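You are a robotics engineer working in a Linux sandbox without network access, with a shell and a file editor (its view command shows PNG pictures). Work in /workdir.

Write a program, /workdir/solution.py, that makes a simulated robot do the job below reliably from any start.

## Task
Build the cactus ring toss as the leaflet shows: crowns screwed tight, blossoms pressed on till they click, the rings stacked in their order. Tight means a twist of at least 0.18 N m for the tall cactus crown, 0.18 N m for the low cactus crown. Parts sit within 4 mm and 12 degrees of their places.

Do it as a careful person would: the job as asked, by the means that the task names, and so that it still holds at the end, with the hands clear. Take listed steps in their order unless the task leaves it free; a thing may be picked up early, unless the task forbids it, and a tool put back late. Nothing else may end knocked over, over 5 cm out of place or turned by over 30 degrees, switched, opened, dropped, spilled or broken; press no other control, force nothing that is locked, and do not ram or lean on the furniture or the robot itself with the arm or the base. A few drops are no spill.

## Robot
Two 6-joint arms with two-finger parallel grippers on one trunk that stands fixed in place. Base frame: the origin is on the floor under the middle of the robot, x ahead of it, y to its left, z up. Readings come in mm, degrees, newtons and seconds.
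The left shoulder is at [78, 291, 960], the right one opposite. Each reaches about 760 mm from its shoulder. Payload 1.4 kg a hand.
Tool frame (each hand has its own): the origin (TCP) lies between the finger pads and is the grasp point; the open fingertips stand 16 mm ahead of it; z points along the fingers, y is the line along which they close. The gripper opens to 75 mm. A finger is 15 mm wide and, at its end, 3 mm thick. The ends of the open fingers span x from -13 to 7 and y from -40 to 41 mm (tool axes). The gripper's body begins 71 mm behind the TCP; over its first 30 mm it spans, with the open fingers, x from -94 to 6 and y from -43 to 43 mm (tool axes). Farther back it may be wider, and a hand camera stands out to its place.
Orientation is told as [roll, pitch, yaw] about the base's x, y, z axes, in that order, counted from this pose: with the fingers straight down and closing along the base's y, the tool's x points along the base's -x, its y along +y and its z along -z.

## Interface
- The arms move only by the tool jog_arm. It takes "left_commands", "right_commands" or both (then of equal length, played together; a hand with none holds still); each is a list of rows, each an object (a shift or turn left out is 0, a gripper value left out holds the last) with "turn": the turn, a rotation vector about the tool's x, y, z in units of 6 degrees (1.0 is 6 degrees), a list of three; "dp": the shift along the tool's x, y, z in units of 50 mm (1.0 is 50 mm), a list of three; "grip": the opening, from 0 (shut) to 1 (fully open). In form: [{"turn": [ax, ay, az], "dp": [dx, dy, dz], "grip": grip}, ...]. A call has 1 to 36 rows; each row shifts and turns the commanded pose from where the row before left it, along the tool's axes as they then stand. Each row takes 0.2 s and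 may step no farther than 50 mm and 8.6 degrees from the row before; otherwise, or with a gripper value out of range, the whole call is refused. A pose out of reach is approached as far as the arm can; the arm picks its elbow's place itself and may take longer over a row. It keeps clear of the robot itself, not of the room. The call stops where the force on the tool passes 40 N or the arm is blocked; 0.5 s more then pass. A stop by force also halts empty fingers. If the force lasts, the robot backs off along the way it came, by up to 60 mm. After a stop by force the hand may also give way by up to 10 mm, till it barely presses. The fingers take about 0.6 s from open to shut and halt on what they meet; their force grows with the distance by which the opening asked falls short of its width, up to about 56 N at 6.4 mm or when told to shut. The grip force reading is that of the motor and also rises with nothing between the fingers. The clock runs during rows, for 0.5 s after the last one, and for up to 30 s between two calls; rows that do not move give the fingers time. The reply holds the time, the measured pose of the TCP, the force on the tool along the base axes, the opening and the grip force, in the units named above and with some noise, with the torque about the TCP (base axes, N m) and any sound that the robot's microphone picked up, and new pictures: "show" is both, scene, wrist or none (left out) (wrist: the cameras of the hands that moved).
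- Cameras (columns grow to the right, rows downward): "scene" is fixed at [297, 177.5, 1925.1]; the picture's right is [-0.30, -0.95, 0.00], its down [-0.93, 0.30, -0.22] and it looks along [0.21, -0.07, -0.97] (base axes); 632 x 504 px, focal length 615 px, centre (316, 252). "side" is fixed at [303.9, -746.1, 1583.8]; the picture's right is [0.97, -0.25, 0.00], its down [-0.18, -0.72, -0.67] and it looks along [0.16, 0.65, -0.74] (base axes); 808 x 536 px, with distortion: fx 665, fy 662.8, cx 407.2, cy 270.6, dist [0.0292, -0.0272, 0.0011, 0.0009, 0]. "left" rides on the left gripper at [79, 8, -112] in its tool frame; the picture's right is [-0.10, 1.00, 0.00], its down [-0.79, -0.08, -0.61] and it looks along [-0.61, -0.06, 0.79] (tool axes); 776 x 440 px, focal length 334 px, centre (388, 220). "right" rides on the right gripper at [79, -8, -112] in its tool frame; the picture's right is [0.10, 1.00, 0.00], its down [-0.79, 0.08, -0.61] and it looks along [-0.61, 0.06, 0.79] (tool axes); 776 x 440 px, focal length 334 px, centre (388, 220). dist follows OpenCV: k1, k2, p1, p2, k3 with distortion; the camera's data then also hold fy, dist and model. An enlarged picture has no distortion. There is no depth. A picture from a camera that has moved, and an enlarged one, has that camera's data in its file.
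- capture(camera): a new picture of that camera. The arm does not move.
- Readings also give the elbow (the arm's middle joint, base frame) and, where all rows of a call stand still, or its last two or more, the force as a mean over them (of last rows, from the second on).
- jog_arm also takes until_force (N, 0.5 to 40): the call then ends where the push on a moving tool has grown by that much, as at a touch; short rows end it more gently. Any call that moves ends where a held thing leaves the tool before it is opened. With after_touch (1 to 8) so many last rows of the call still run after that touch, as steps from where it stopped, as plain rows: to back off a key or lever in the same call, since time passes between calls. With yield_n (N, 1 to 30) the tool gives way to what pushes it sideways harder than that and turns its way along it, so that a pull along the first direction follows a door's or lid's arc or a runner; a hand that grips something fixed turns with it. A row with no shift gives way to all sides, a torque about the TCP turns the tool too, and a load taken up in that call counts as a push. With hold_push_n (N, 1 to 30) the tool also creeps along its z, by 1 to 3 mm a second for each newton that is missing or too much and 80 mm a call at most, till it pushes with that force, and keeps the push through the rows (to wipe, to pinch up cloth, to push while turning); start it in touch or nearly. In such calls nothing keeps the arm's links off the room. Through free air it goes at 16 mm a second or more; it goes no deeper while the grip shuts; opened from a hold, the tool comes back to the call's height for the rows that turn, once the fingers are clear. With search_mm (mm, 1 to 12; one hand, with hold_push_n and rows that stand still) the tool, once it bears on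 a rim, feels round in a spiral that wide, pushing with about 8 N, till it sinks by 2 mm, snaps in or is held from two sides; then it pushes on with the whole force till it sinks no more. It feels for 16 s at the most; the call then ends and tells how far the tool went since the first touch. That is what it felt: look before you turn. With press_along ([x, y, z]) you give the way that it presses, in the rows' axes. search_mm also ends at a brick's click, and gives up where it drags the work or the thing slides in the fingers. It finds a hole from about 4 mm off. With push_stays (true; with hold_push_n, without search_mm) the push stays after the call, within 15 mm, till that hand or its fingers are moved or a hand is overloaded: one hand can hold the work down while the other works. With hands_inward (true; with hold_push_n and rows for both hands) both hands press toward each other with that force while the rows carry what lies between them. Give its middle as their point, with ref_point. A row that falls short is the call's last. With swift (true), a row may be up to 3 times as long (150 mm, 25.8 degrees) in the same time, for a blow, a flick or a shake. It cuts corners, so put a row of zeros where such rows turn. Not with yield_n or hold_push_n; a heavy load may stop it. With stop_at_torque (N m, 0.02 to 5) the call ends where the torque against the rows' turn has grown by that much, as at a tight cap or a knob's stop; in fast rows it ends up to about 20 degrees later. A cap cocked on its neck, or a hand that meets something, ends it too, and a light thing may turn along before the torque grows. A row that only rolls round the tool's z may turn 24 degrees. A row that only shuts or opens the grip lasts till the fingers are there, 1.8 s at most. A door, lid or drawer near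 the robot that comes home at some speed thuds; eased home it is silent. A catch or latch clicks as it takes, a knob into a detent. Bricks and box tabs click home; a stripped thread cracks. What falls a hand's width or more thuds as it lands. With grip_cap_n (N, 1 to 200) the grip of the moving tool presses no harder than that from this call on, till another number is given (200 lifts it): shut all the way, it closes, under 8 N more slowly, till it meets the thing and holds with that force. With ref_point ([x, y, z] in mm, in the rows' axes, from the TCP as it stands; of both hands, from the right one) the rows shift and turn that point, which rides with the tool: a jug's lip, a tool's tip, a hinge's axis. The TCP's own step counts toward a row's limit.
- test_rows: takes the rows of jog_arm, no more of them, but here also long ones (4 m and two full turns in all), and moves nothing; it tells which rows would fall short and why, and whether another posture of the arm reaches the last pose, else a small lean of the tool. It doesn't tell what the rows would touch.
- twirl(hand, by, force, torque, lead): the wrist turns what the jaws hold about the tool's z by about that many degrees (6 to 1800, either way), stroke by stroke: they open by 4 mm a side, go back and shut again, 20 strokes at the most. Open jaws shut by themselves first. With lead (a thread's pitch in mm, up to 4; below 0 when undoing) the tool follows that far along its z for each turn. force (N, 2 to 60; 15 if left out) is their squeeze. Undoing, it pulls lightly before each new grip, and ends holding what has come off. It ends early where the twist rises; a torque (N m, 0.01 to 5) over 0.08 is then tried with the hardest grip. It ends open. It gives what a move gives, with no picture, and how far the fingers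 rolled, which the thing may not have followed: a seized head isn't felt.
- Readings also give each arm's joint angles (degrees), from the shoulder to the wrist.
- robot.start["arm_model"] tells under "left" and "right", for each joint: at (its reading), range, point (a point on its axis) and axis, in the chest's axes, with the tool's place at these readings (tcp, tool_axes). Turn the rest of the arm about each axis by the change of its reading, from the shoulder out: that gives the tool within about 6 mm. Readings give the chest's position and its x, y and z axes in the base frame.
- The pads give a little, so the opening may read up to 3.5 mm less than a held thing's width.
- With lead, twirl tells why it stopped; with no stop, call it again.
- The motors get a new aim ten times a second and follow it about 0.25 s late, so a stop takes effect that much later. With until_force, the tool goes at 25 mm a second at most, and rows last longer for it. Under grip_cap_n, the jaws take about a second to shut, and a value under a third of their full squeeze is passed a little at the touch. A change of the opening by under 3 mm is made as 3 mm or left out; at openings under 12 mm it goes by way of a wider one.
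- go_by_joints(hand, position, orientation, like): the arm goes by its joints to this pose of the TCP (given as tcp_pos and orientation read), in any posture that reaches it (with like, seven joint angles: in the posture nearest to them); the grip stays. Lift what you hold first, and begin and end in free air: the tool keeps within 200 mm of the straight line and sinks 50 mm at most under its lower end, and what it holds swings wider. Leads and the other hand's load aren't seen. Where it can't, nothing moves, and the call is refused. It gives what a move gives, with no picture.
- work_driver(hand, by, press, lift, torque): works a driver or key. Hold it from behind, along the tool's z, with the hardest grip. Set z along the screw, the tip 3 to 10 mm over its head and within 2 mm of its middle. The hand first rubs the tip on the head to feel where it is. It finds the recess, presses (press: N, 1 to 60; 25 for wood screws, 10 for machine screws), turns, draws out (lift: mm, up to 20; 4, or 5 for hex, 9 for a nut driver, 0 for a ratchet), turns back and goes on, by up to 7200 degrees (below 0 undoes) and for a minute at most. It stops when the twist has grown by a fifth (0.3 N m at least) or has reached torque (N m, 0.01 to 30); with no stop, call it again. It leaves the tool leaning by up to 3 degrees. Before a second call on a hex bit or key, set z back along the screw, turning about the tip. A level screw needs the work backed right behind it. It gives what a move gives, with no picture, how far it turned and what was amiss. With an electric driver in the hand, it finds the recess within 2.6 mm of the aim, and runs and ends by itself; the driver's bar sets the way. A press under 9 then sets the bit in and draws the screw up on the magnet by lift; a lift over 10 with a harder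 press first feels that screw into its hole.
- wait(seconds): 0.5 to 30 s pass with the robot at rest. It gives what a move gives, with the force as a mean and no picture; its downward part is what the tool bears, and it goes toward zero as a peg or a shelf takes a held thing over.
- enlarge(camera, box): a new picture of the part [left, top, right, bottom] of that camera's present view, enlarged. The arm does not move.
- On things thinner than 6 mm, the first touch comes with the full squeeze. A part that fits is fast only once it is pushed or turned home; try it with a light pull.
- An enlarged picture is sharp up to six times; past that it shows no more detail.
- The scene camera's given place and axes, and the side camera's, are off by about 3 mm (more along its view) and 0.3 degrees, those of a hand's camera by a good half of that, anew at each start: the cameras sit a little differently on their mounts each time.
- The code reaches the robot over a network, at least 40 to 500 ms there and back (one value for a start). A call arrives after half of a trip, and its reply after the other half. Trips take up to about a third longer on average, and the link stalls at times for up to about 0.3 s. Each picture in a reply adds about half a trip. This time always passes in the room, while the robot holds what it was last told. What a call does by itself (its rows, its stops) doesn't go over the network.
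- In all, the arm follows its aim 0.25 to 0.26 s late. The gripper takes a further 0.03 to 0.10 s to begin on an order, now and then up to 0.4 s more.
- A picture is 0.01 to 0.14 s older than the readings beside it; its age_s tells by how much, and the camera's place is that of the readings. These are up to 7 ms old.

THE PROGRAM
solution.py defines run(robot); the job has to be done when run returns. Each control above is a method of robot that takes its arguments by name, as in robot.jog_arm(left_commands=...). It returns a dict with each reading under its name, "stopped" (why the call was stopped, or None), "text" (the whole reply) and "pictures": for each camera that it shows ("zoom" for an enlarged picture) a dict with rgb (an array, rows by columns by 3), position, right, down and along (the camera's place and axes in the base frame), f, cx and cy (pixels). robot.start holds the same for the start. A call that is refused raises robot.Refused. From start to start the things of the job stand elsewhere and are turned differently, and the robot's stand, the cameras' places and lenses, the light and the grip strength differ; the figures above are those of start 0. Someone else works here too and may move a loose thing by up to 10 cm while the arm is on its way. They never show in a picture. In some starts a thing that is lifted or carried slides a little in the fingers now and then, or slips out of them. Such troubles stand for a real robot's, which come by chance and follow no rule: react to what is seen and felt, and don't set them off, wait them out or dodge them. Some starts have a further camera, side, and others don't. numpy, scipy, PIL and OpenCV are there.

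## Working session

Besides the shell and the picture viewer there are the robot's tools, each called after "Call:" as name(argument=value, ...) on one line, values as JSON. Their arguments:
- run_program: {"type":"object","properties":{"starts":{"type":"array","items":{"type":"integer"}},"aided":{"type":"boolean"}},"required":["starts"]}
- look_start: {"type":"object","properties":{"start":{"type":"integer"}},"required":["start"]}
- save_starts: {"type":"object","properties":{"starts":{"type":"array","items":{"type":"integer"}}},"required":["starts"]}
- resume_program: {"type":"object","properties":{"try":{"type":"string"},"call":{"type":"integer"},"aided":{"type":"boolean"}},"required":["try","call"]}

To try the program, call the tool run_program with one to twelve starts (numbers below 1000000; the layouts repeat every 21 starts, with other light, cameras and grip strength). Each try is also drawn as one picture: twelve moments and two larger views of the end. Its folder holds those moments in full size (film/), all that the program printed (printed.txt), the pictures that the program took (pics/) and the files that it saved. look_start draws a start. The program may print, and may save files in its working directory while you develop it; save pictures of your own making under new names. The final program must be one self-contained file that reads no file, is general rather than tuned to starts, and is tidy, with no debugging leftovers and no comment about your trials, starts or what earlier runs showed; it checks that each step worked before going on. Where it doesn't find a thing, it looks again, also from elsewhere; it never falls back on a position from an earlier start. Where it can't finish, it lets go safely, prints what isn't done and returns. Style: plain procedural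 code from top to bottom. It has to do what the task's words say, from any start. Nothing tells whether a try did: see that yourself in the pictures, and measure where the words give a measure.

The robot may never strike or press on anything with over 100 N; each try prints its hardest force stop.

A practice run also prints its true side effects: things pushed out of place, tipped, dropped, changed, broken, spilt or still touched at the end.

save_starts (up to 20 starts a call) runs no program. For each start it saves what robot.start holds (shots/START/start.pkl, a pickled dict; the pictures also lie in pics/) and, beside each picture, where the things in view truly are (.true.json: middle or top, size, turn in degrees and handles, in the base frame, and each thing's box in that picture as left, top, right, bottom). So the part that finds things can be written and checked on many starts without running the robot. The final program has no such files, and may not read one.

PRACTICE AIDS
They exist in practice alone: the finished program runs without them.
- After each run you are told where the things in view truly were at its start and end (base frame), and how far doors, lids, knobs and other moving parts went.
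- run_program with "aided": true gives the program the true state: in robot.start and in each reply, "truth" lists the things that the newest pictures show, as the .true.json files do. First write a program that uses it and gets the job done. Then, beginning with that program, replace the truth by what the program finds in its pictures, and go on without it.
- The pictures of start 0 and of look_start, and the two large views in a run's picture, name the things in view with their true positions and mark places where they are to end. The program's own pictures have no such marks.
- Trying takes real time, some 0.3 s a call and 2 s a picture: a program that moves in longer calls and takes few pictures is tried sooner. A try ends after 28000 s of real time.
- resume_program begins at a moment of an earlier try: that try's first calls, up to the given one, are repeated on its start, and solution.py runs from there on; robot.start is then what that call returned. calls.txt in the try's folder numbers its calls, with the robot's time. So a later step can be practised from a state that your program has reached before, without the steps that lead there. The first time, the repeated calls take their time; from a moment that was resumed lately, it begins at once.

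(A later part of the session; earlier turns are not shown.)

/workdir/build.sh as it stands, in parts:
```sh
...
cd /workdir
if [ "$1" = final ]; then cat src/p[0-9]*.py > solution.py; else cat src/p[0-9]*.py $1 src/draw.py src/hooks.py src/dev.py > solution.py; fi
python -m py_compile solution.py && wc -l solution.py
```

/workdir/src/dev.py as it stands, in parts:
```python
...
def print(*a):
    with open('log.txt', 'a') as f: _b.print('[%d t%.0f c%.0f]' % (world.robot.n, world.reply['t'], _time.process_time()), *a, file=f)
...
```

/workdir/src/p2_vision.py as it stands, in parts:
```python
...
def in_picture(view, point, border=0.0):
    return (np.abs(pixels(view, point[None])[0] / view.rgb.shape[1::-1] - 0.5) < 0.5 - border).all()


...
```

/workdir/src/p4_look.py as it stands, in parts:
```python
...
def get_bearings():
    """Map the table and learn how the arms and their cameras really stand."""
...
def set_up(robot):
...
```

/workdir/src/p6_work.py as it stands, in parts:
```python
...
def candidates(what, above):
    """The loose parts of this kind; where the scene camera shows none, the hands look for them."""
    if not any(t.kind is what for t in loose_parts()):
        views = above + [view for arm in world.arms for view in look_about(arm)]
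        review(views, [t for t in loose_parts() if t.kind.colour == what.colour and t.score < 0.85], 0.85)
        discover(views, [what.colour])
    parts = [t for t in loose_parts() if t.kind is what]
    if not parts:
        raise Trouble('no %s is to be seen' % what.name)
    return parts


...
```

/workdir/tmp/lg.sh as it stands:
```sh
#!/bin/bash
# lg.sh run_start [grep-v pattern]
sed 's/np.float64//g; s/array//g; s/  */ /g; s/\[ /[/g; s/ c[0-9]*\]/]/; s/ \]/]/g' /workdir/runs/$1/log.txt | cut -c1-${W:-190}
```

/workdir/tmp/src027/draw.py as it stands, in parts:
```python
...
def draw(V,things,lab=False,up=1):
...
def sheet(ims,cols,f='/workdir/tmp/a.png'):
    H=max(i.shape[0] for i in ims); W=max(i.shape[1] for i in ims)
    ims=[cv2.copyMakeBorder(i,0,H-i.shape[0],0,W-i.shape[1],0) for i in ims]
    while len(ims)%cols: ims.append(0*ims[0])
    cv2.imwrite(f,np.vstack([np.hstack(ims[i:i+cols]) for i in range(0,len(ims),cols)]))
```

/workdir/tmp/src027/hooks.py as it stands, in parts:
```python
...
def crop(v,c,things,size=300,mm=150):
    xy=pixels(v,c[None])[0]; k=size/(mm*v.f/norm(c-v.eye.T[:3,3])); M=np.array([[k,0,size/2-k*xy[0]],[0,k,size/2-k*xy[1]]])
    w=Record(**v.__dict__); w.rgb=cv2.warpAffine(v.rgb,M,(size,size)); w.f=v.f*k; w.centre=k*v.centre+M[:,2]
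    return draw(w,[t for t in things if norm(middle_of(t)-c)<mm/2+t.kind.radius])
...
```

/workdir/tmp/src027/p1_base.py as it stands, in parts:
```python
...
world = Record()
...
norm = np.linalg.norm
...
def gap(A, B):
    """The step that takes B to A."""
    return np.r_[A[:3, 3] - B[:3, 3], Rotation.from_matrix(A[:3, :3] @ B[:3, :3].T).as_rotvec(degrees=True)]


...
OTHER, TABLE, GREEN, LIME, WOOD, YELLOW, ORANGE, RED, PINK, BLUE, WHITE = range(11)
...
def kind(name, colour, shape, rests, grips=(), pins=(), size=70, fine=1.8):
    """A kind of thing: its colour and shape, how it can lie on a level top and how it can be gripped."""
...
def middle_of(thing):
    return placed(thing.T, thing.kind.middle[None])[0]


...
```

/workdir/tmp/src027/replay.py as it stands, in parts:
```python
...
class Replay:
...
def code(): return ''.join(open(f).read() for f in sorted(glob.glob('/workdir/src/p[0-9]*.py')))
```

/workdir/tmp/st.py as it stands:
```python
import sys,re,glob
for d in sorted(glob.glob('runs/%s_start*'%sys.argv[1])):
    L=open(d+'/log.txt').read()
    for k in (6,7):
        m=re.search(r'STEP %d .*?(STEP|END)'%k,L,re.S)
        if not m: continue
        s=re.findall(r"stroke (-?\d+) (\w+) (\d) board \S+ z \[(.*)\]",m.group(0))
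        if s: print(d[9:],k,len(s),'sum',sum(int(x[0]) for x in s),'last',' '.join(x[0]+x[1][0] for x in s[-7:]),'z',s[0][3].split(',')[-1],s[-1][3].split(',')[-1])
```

```bash
cd /workdir; python tmp/st.py 030 | cut -c6-; grep -l crack runs/030*/log.txt
```

```text
101 6 28 sum 1126 last 6F 1T 6F 1T 6F 1T 3T z '141.5' '137.9'
101 7 45 sum 1113 last 6F 1T 5F 5T 5F -0T 4T z  '93.8'  '89.5'
83 6 33 sum 1144 last 6F -0T 6F 1T 6F 0T 2T z '141.0' '137.8'
83 7 58 sum 1201 last 1T 7F 12T 6F -0T 7F 13T z  '93.5'  '89.7'
84 6 38 sum 1177 last 2T 6F 2T 6F 0T 6F 0T z '141.6' '138.3'
84 7 53 sum 1355 last 1T 7F 24F 1T 7F 1T 5T z  '93.3'  '88.8'
86 6 30 sum 1139 last 7F 0T 7F -0T 7F 0T 3T z '141.4' '138.1'
86 7 38 sum 1143 last 0T 7F 0T 7F 2T 7F 21T z  '93.2'  '87.0'
87 6 20 sum 1101 last 24F 24F 24F 1T 6F -0T 3T z '142.2' '138.2'
87 7 45 sum 1108 last 6F -0T 7F 0T 7F 0T 5T z  '93.5'  '90.1'
90 6 20 sum 1108 last 24F 24F 24F 4T 6F -0T 6F z '141.6' '138.4'
90 7 57 sum 1144 last 5T 6F 14T 6F -0T 7F -0T z  '93.6'  '89.7'
91 6 22 sum 1113 last 24F 2T 6F 1T 6F 1T 3T z '141.8' '138.1'
91 7 54 sum 1206 last 6F 24F 0T 7F 8T 6F 1T z  '93.5'  '89.7'
94 6 20 sum 1100 last 23F 18T 7F 1T 6F -0T 2T z '141.3' '138.0'
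96 6 26 sum 1132 last 5F 12T 5F -1T 6F 0T 5T z '142.0' '138.6'
96 7 58 sum 1216 last 1T 6F 0T 6F 0T 7F 11T z  '93.7'  '90.1'
97 6 32 sum 1155 last 6F -0T 6F -0T 7F 0T 2T z '141.5' '137.8'
97 7 57 sum 1099 last 6F 7T 6F 14T 5F -1T 2T z  '93.4'  '89.4'
98 6 36 sum 1207 last 1T 5F 7T 6F 5T 6F 6T z '142.4' '138.8'
98 7 59 sum 1163 last 7T 6F 0T 6F -0T 7F 0T z  '93.6'  '89.8'
99 7 29 sum 1138 last 6F -0T 6F -0T 5F 0T 2T z '92.5' '89.1'
```

```bash
cd /workdir; cat > tmp/s3.py <<'E'
import sys,pickle,glob; sys.path[:0]=['src']; from replay import *
exec(code()); exec(open('src/draw.py').read()); H=open('src/hooks.py').read(); exec(H[:H.index('def tyt')])
d=sys.argv[1]; c=np.array(eval(sys.argv[2])); R=Replay(d); set_up(R)
VS=[]; _nv=new_view
def new_view(*a):
    v=_nv(*a); v.n=R.n; VS.append(v); return v
show=lambda s:print(s,[(t.kind.name,middle_of(t),round(float(t.score),2)) for t in world.things if t.kind.colour==GREEN and norm(middle_of(t)-c)<120])
_r=review
def review(*a,**k): show('before'); _r(*a,**k); show('review')
_d=discover
def discover(*a,**k): _d(*a,**k); show('discover')
get_bearings()
print(len(world.things),sorted(t.kind.name for t in world.things))
for a in world.arms: print(a.offsets,gap(a.base,a.shoulder))
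vs=[v for v in VS if in_picture(v,c,.02)]
ims=[crop(v,c,world.things,240,220) for v in vs[:10]]
for v,i in zip(vs,ims): cv2.putText(i,'%d %s'%(v.n,v.camera),(2,235),0,.45,(255,255,255),1)
sheet(ims,5)
E
python tmp/s3.py 030_start94 "[245,-268,740.]"
```

```text
discover []
discover [('low crown', array([ 243.3, -264.7,  737. ]), 0.97)]
before [('low crown', array([ 244. , -264.2,  739.7]), 0.97)]
review [('low crown', array([ 244. , -265.1,  740.1]), 0.9)]
discover [('low crown', array([ 244. , -265.1,  740.1]), 0.9)]
before [('low crown', array([ 241.4, -270. ,  740.1]), 0.9)]
review [('low crown', array([ 241.4, -270. ,  740.1]), 0.89)]
discover [('low crown', array([ 241.4, -270. ,  740.1]), 0.89)]
17 ['barrel', 'blue ring', 'board', 'cactus arm', 'cactus arm', 'cactus arm', 'long trunk', 'low crown', 'low crown', 'orange ring', 'pink blossom', 'rack', 'red ring', 'short trunk', 'tall crown', 'white ring', 'yellow blossom']
[ 0.4  1.2 -0.7  0.1  1.9  1.7] [-3.2  1.3  0.1  0.1 -1.6  0. ]
[ 0.   0.3 -0.2  0.8  0.   0.7] [ 0.5 -2.2  0.4 -0.  -1.1  0. ]
```

View /workdir/tmp/a.png

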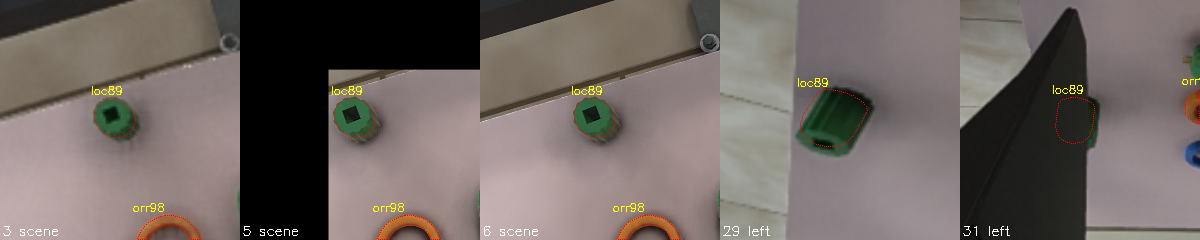

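```bash
cd /workdir; python tmp/s3.py 030_start99 "[744,-301,740.]"; W=165 tmp/lg.sh 030_start99 | sed -n '1,/STEP 2 /p' | grep -vE "lower to|felt|held [0-9]" | head -75
```

```text
discover []
discover []
discover []
discover []
discover []
discover []
discover []
discover []
discover []
discover []
discover []
discover []
discover []
discover []
discover []
discover []
discover []
discover []
before []
review []
discover []
before []
review []
discover [('tall crown', array([ 690. , -316.4,  735.7]), 0.74)]
14 ['barrel', 'blue ring', 'board', 'cactus arm', 'cactus arm', 'long trunk', 'orange ring', 'red ring', 'short trunk', 'short trunk', 'tall crown', 'tall crown', 'white ring', 'yellow blossom']
[-3.9  0.3 -0.   4.6  1.1 -1.1] [ -4.1  23.  -18.   -0.2  -2.1   0. ]
[-3.6  0.1  0.5 -2.5 -0.3  1.9] [-72.1  12.2  -1.6   0.1  -1.4   0. ]
[3 t11] survey 1 things 0 board None []
[22 t56] SAYS ["right hand out of reach, approached as far as the arm can: row 8 (row 8: the arm would meet the robot's body; short by 3.0 mm and 3.0 degrees)"]
[36 t92] survey 1 things 2 board (([506.8, 38.9]), (-89.6)) [('board', (0.72))]
[66 t170] BEARINGS table 720.0 (([-3.9, 0.3, -0. , 4.6, 1.1, -1.1]), ([-4.1, 23. , -18. , -0.2, -2.1, 0.])) (([-3.6, 0.1, 0.5, -2.5, -0.3, 1.9]), ([-72.1, 12.2, -1.6
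[66 t170] STEP 0 long trunk
[67 t170] survey 1 things 14 board (([516.4, 15.]), (-94.0)) [('long trunk', (0.51)), ('cactus arm', (0.57)), ('short trunk', (0.49)), ('tall crown', (0.41)), ('shor
[68 t170] hole [346.7 45.5 737.1] 0.0 yaw -0.8
[68 t170] take right long trunk [346.7 45.5 737.1] y44 t54 s-0 -> GOAL [523.8 120.3 745.] y41 t54 s0 cost 4.8
[71 t211] fit eyes [1.4 0.9 -1.1 -0.1 0.1 -0.] long trunk 0.94
[79 t231] fit eyes [0. 0.1 -1.3 -0.1 -0. 0.] [-0.1 -0.1 2.3 -0.1 0.3 -0.] long trunk 0.96
[79 t231] sight slip [-0.5 0.6 -2.9 0.5 -0.3 -0.7] part-board [-104.9 -0.7 169.3] up [-0.9 0.6] ['0.89', '0.79']
[82 t235] fit eyes [-0.6 1. -1.1 -0.1 -0. 0.1] [0.4 -1.1 2.2 0. 0.1 -0.1] long trunk 0.97
[82 t235] sight slip [-0.3 0.1 0.1 -0.2 -0.7 0.2] part-board [-107.4 -4.2 152.9] up [-0.1 -0.4] ['0.94', '0.80']
[93 t248] fit eyes [-0.1 0.8 -2.2 -0.1 0.1 0.] [0. -0.9 1.1 -0.1 0.1 -0.1] long trunk 0.97
[93 t248] sight slip [0.1 0. 0.1 0. 1.9 -0.] part-board [-105. 0.3 135.1] up [1. 1.2] ['0.89', '0.82']
[107 t290] fit eyes [-0.9 1.4 -3. -0. 0. 0.1] [0.9 -1.3 1.9 -0.1 0.1 -0.1] long trunk 0.93
[107 t290] sight slip [0.2 -0.2 -2.2 0.1 -2.4 -0.2] part-board [-105.6 -0.3 113.9] up [-0.6 -1.3] ['0.91', '0.89']
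[126 t329] fit eyes [1.4 1.2 -2.2 -0.4 -0. -0.1] [0.8 -2.8 1.3 -0.2 -0.1 -0.2] board 0.58
[126 t329] on post long trunk [-0. 0.6 0.3 -0.3 1.1 0.] 0.93
[126 t329] STEP 1 long trunk
[130 t348] survey 1 things 14 board (([509.7, 14.]), (-91.8)) [('cactus arm', (0.57)), ('short trunk', (0.49)), ('tall crown', (0.41)), ('short trunk', (0.57)), ('ta
[160 t428] long trunk: no long trunk is to be seen
[161 t428] survey 1 things 15 board (([509.7, 14.]), (-91.8)) [('yellow blossom', (0.58)), ('orange ring', (0.67)), ('blue ring', (0.68)), ('white ring', (0.68)), ('
[192 t528] hole [682.8 -328.8 740.] 0.0 yaw 0.6
[192 t528] drag right long trunk [682.8 -328.8 740.] y21 t57 s-22 at [1. -21. 43.] by [-111.4 3.2 0.] press 1.5
[196 t548] fit eyes [0. 0. 0.1 0. -0. -0.] long trunk 0.00
[198 t557] looked for [682.8 -328.8 740.] [(([621.7, -313.1, 739.9]), '0.95')]
[198 t557] long trunk: the long trunk is not where it was
[200 t563] survey 1 things 15 board (([509.7, 14.]), (-91.8)) [('yellow blossom', (0.58)), ('orange ring', (0.67)), ('blue ring', (0.68)), ('white ring', (0.68))]
[201 t563] hole [621.8 -313.2 740.] 0.0 yaw 0.1
[201 t563] take right long trunk [621.8 -313.2 740.] y15 t48 s0 -> GOAL [509.3 -1. 745.] y13 t48 s0 cost 5.2
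[204 t574] fit eyes [0.7 -0.1 1.1 0.1 -0.1 -0.1] long trunk 0.90
[215 t599] fit eyes [2.2 3.2 -1.3 -0.3 -0.1 0.] [0.5 -1.8 2. -0. 0.3 0.1] long trunk 0.97
[215 t599] sight slip [-3.2 0.3 -5. 0.8 -1.4 -0.9] part-board [13.5 -2.7 118.] up [-1.4 1.5] ['0.85', '0.89']
[218 t603] fit eyes [2.4 3.4 -0.8 -0.4 -0. 0.] [0.8 -1.9 2.1 0. 0.3 0.1] long trunk 0.95
[218 t603] sight slip [-0.2 -0.4 -0.1 0.1 -0.5 -0.1] part-board [15.1 -1.5 105.7] up [-0.4 0.3] ['0.82', '0.90']
[230 t618] fit eyes [2.5 2.9 -0.9 -0.4 -0.2 0.] [0. -2.1 1.4 -0. 0.2 0.1] long trunk 0.94
[230 t618] sight slip [-0. -0.2 -0. 0.4 0.4 -0.4] part-board [16.2 -0.2 88.] up [0.1 0.6] ['0.87', '0.84']
[241 t656] fit eyes [2.6 2.8 -0.7 -0.4 -0.1 -0.] [0. -2.3 1.1 -0.1 0.2 0.] long trunk 0.90
[241 t656] sight slip [0.7 -0.1 -1.3 0.7 5.8 -0.5] part-board [16.2 0.7 87.8] up [5. 2.1] ['0.86', '0.82']
[255 t698] fit eyes [2.3 3. -0.4 -0.4 -0. -0.1] [-0.1 -2.4 0.8 -0.1 0.1 0.] long trunk 0.92
[255 t698] sight slip [0.8 -0.2 -2. 0.5 7.9 -0.1] part-board [16.5 1.2 87.5] up [6.7 2.2] ['0.85', '0.85']
[263 t710] fit eyes [2.3 2.7 -0.5 -0.1 -0. -0.1] [-0.5 -2.4 0.3 -0.1 -0. -0.] long trunk 0.92
[263 t710] sight slip [0.6 0.3 -0.3 -0.1 1.4 0.3] part-board [15.2 0.5 88.3] up [0.9 -0.3] ['0.85', '0.85']
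[276 t750] fit eyes [3.9 3.3 -1.2 -0.2 -0.1 0.1] [0.1 -1.8 1.9 0. 0.1 -0.1] long trunk 0.87
[276 t750] sight slip [-2.7 -0. -3.7 -1. -3.4 1.5] part-board [15.9 2.7 89.9] up [-3.9 -2.8] ['0.82', '0.85']
[290 t791] fit eyes [2.9 3.2 -0.4 -0.3 0. -0.] [-0.1 -2.5 1.6 -0. 0.1 -0.] long trunk 0.95
[290 t791] sight slip [0.5 0.4 -1.7 0.2 1.3 -0.3] part-board [15.7 0.9 89.4] up [-0.1 0.6] ['0.80', '0.85']
[290 t791] long trunk: the long trunk does not go on
[294 t805] fit eyes [1.6 4.3 -1.6 -0.3 0.1 0.1] long trunk 0.96
[294 t805] sight slip [1.9 0.2 -1.8 -0.8 -0.4 1.4] part-board [-39. -154.1 60.3] up [1.2 -1.1] 
[302 t822] survey 3 things 15 board (([510.4, 17.1]), (-91.1)) [('yellow blossom', (0.58)), ('orange ring', (0.67)), ('blue ring', (0.68)), ('white ring', (0.68))]
[303 t822] hole [368.9 38.6 762.1] 0.0 yaw 22.7
[303 t822] take left long trunk [368.9 38.6 762.1] y-23 t48 s-0 -> GOAL [510.1 2.1 745.] y-46 t48 s-0 cost 4.4
[306 t834] fit eyes [0.7 -0.4 1. -0.2 0.1 -0.] long trunk 0.38
[310 t843] looked for [364.6 30.4 762.1] [(([336.3, 42.9, 734.4]), '0.95')]
[310 t843] long trunk: the long trunk is not where it was
[312 t851] survey 1 things 15 board (([510.4, 17.1]), (-91.1)) [('yellow blossom', (0.58)), ('orange ring', (0.67)), ('blue ring', (0.68)), ('white ring', (0.68))]
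[313 t851] drag left long trunk [336.3 42.9 734.4] y-49 t48 s9 at [-11.9 -4.4 48.9] by [34.3 44.1 0.] press 0.0
[316 t868] fit eyes [0.5 -0.1 1.1 -0.1 0.1 -0.] long trunk 0.74
[325 t888] looked for [367.6 89.4 735.8] [(([374.6, 54.2, 730.4]), '0.93')]
[327 t895] survey 1 things 15 board (([510.4, 17.1]), (-91.1)) [('yellow blossom', (0.58)), ('orange ring', (0.67)), ('blue ring', (0.68)), ('white ring', (0.68))]
[328 t895] drag left long trunk [374.6 54.2 730.4] y-26 t7 s-1 at [-14.3 -20.3 11.4] by [19. 53. 0.] press 0.0
[331 t911] fit eyes [-0.7 1.1 1. -0.1 0.3 -0.1] long trunk 0.93
[340 t931] looked for [387.9 111.1 737.] [(([374.4, 112.4, 735.9]), '0.90')]
[344 t939] survey 3 things 15 board (([510.4, 17.1]), (-91.1)) [('yellow blossom', (0.58)), ('orange ring', (0.67)), ('blue ring', (0.68)), ('white ring', (0.68))]
[345 t939] drag left long trunk [374.4 112.4 735.9] y-45 t35 s8 at [-10.4 26.8 17.1] by [0.2 -36.2 0.] press 0.0
[348 t957] fit eyes [-0.1 -1.2 1.8 0.1 0.2 0.2] long trunk 0.65
[356 t974] looked for [375. 79.6 737.6] [(([387.9, 64.2, 728.5]), '0.94')]
[360 t981] survey 3 things 15 board (([510.4, 17.1]), (-91.1)) [('yellow blossom', (0.58)), ('orange ring', (0.67)), ('blue ring', (0.68)), ('white ring', (0.68))]
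[361 t981] drag left long trunk [387.9 64.2 728.5] y127 t0 s0 at [-5.5 23.5 43.8] by [-24.4 -45. 0.] press 0.0
[364 t996] fit eyes [-1.1 0.4 -0. 0. 0.1 -0.] long trunk 0.90
[373 t1015] looked for [361. 27.4 735.4] [(([364.4, 35. , 731.4]), '0.94')]
[375 t1022] survey 1 things 15 board (([510.4, 17.1]), (-91.1)) [('yellow blossom', (0.58)), ('orange ring', (0.67)), ('blue ring', (0.68)), ('white ring', (0.68))]
[376 t1022] drag left long trunk [364.4 35. 731.4] y-48 t27 s-17 at [-10.7 25.6 -0.3] by [33.2 -21.3 0.] press 0.0
```

View /workdir/tmp/a.png

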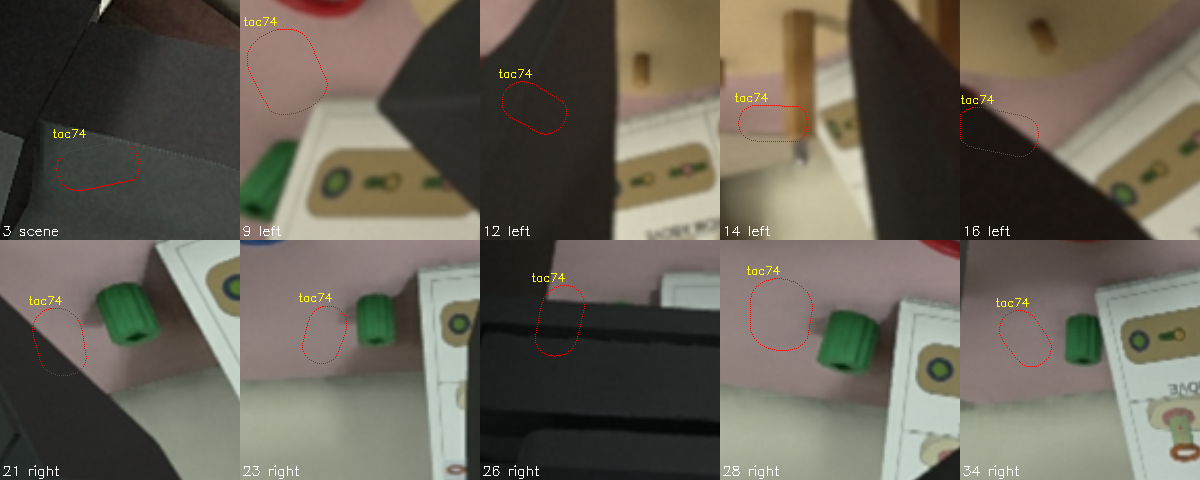

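```bash
cd /workdir; ls; wc -l src/*.py; cat build.sh; ls runs/030_start99 runs/030_start99/pics | head -40
```

```text
__pycache__
build.sh
exp
maps
pics
runs
shots
solution.py
src
start0
tmp
    33 src/dev.py
    46 src/devlib.py
    23 src/draw.py
    75 src/explib.py
    84 src/hooks.py
   305 src/p1_base.py
   438 src/p2_vision.py
   337 src/p3_arms.py
   300 src/p4_look.py
   306 src/p5_plan.py
   528 src/p6_work.py
    24 src/replay.py
    12 src/t_back.py
     5 src/t_cal.py
    25 src/t_drag.py
    15 src/t_part.py
    25 src/t_resume.py
    31 src/t_stand.py
  2612 total
#!/bin/bash
# usage: build.sh [tail.py]   (dev build with recorder);  build.sh final
cd /workdir
if [ "$1" = final ]; then cat src/p[0-9]*.py > solution.py; else cat src/p[0-9]*.py $1 src/draw.py src/hooks.py src/dev.py > solution.py; fi
python -m py_compile solution.py && wc -l solution.py
runs/030_start99:
calls.txt
film
film.png
log.txt
o
pics
printed.txt
rec.pkl
solution.py
w_00.pkl
w_01.pkl
w_02.pkl
w_03.pkl
w_04.pkl
w_07.pkl
w_09.pkl
w_10.pkl
w_11.pkl
w_12.pkl
w_13.pkl
w_14.pkl
w_map.pkl

runs/030_start99/pics:
000_left.json
000_left.png
000_right.json
000_right.png
000_scene.json
000_scene.png
000_side.json
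000_side.png
005_scene.json
005_scene.png
007_left.json
007_left.png
010_left.json
010_left.png
012_left.json
```

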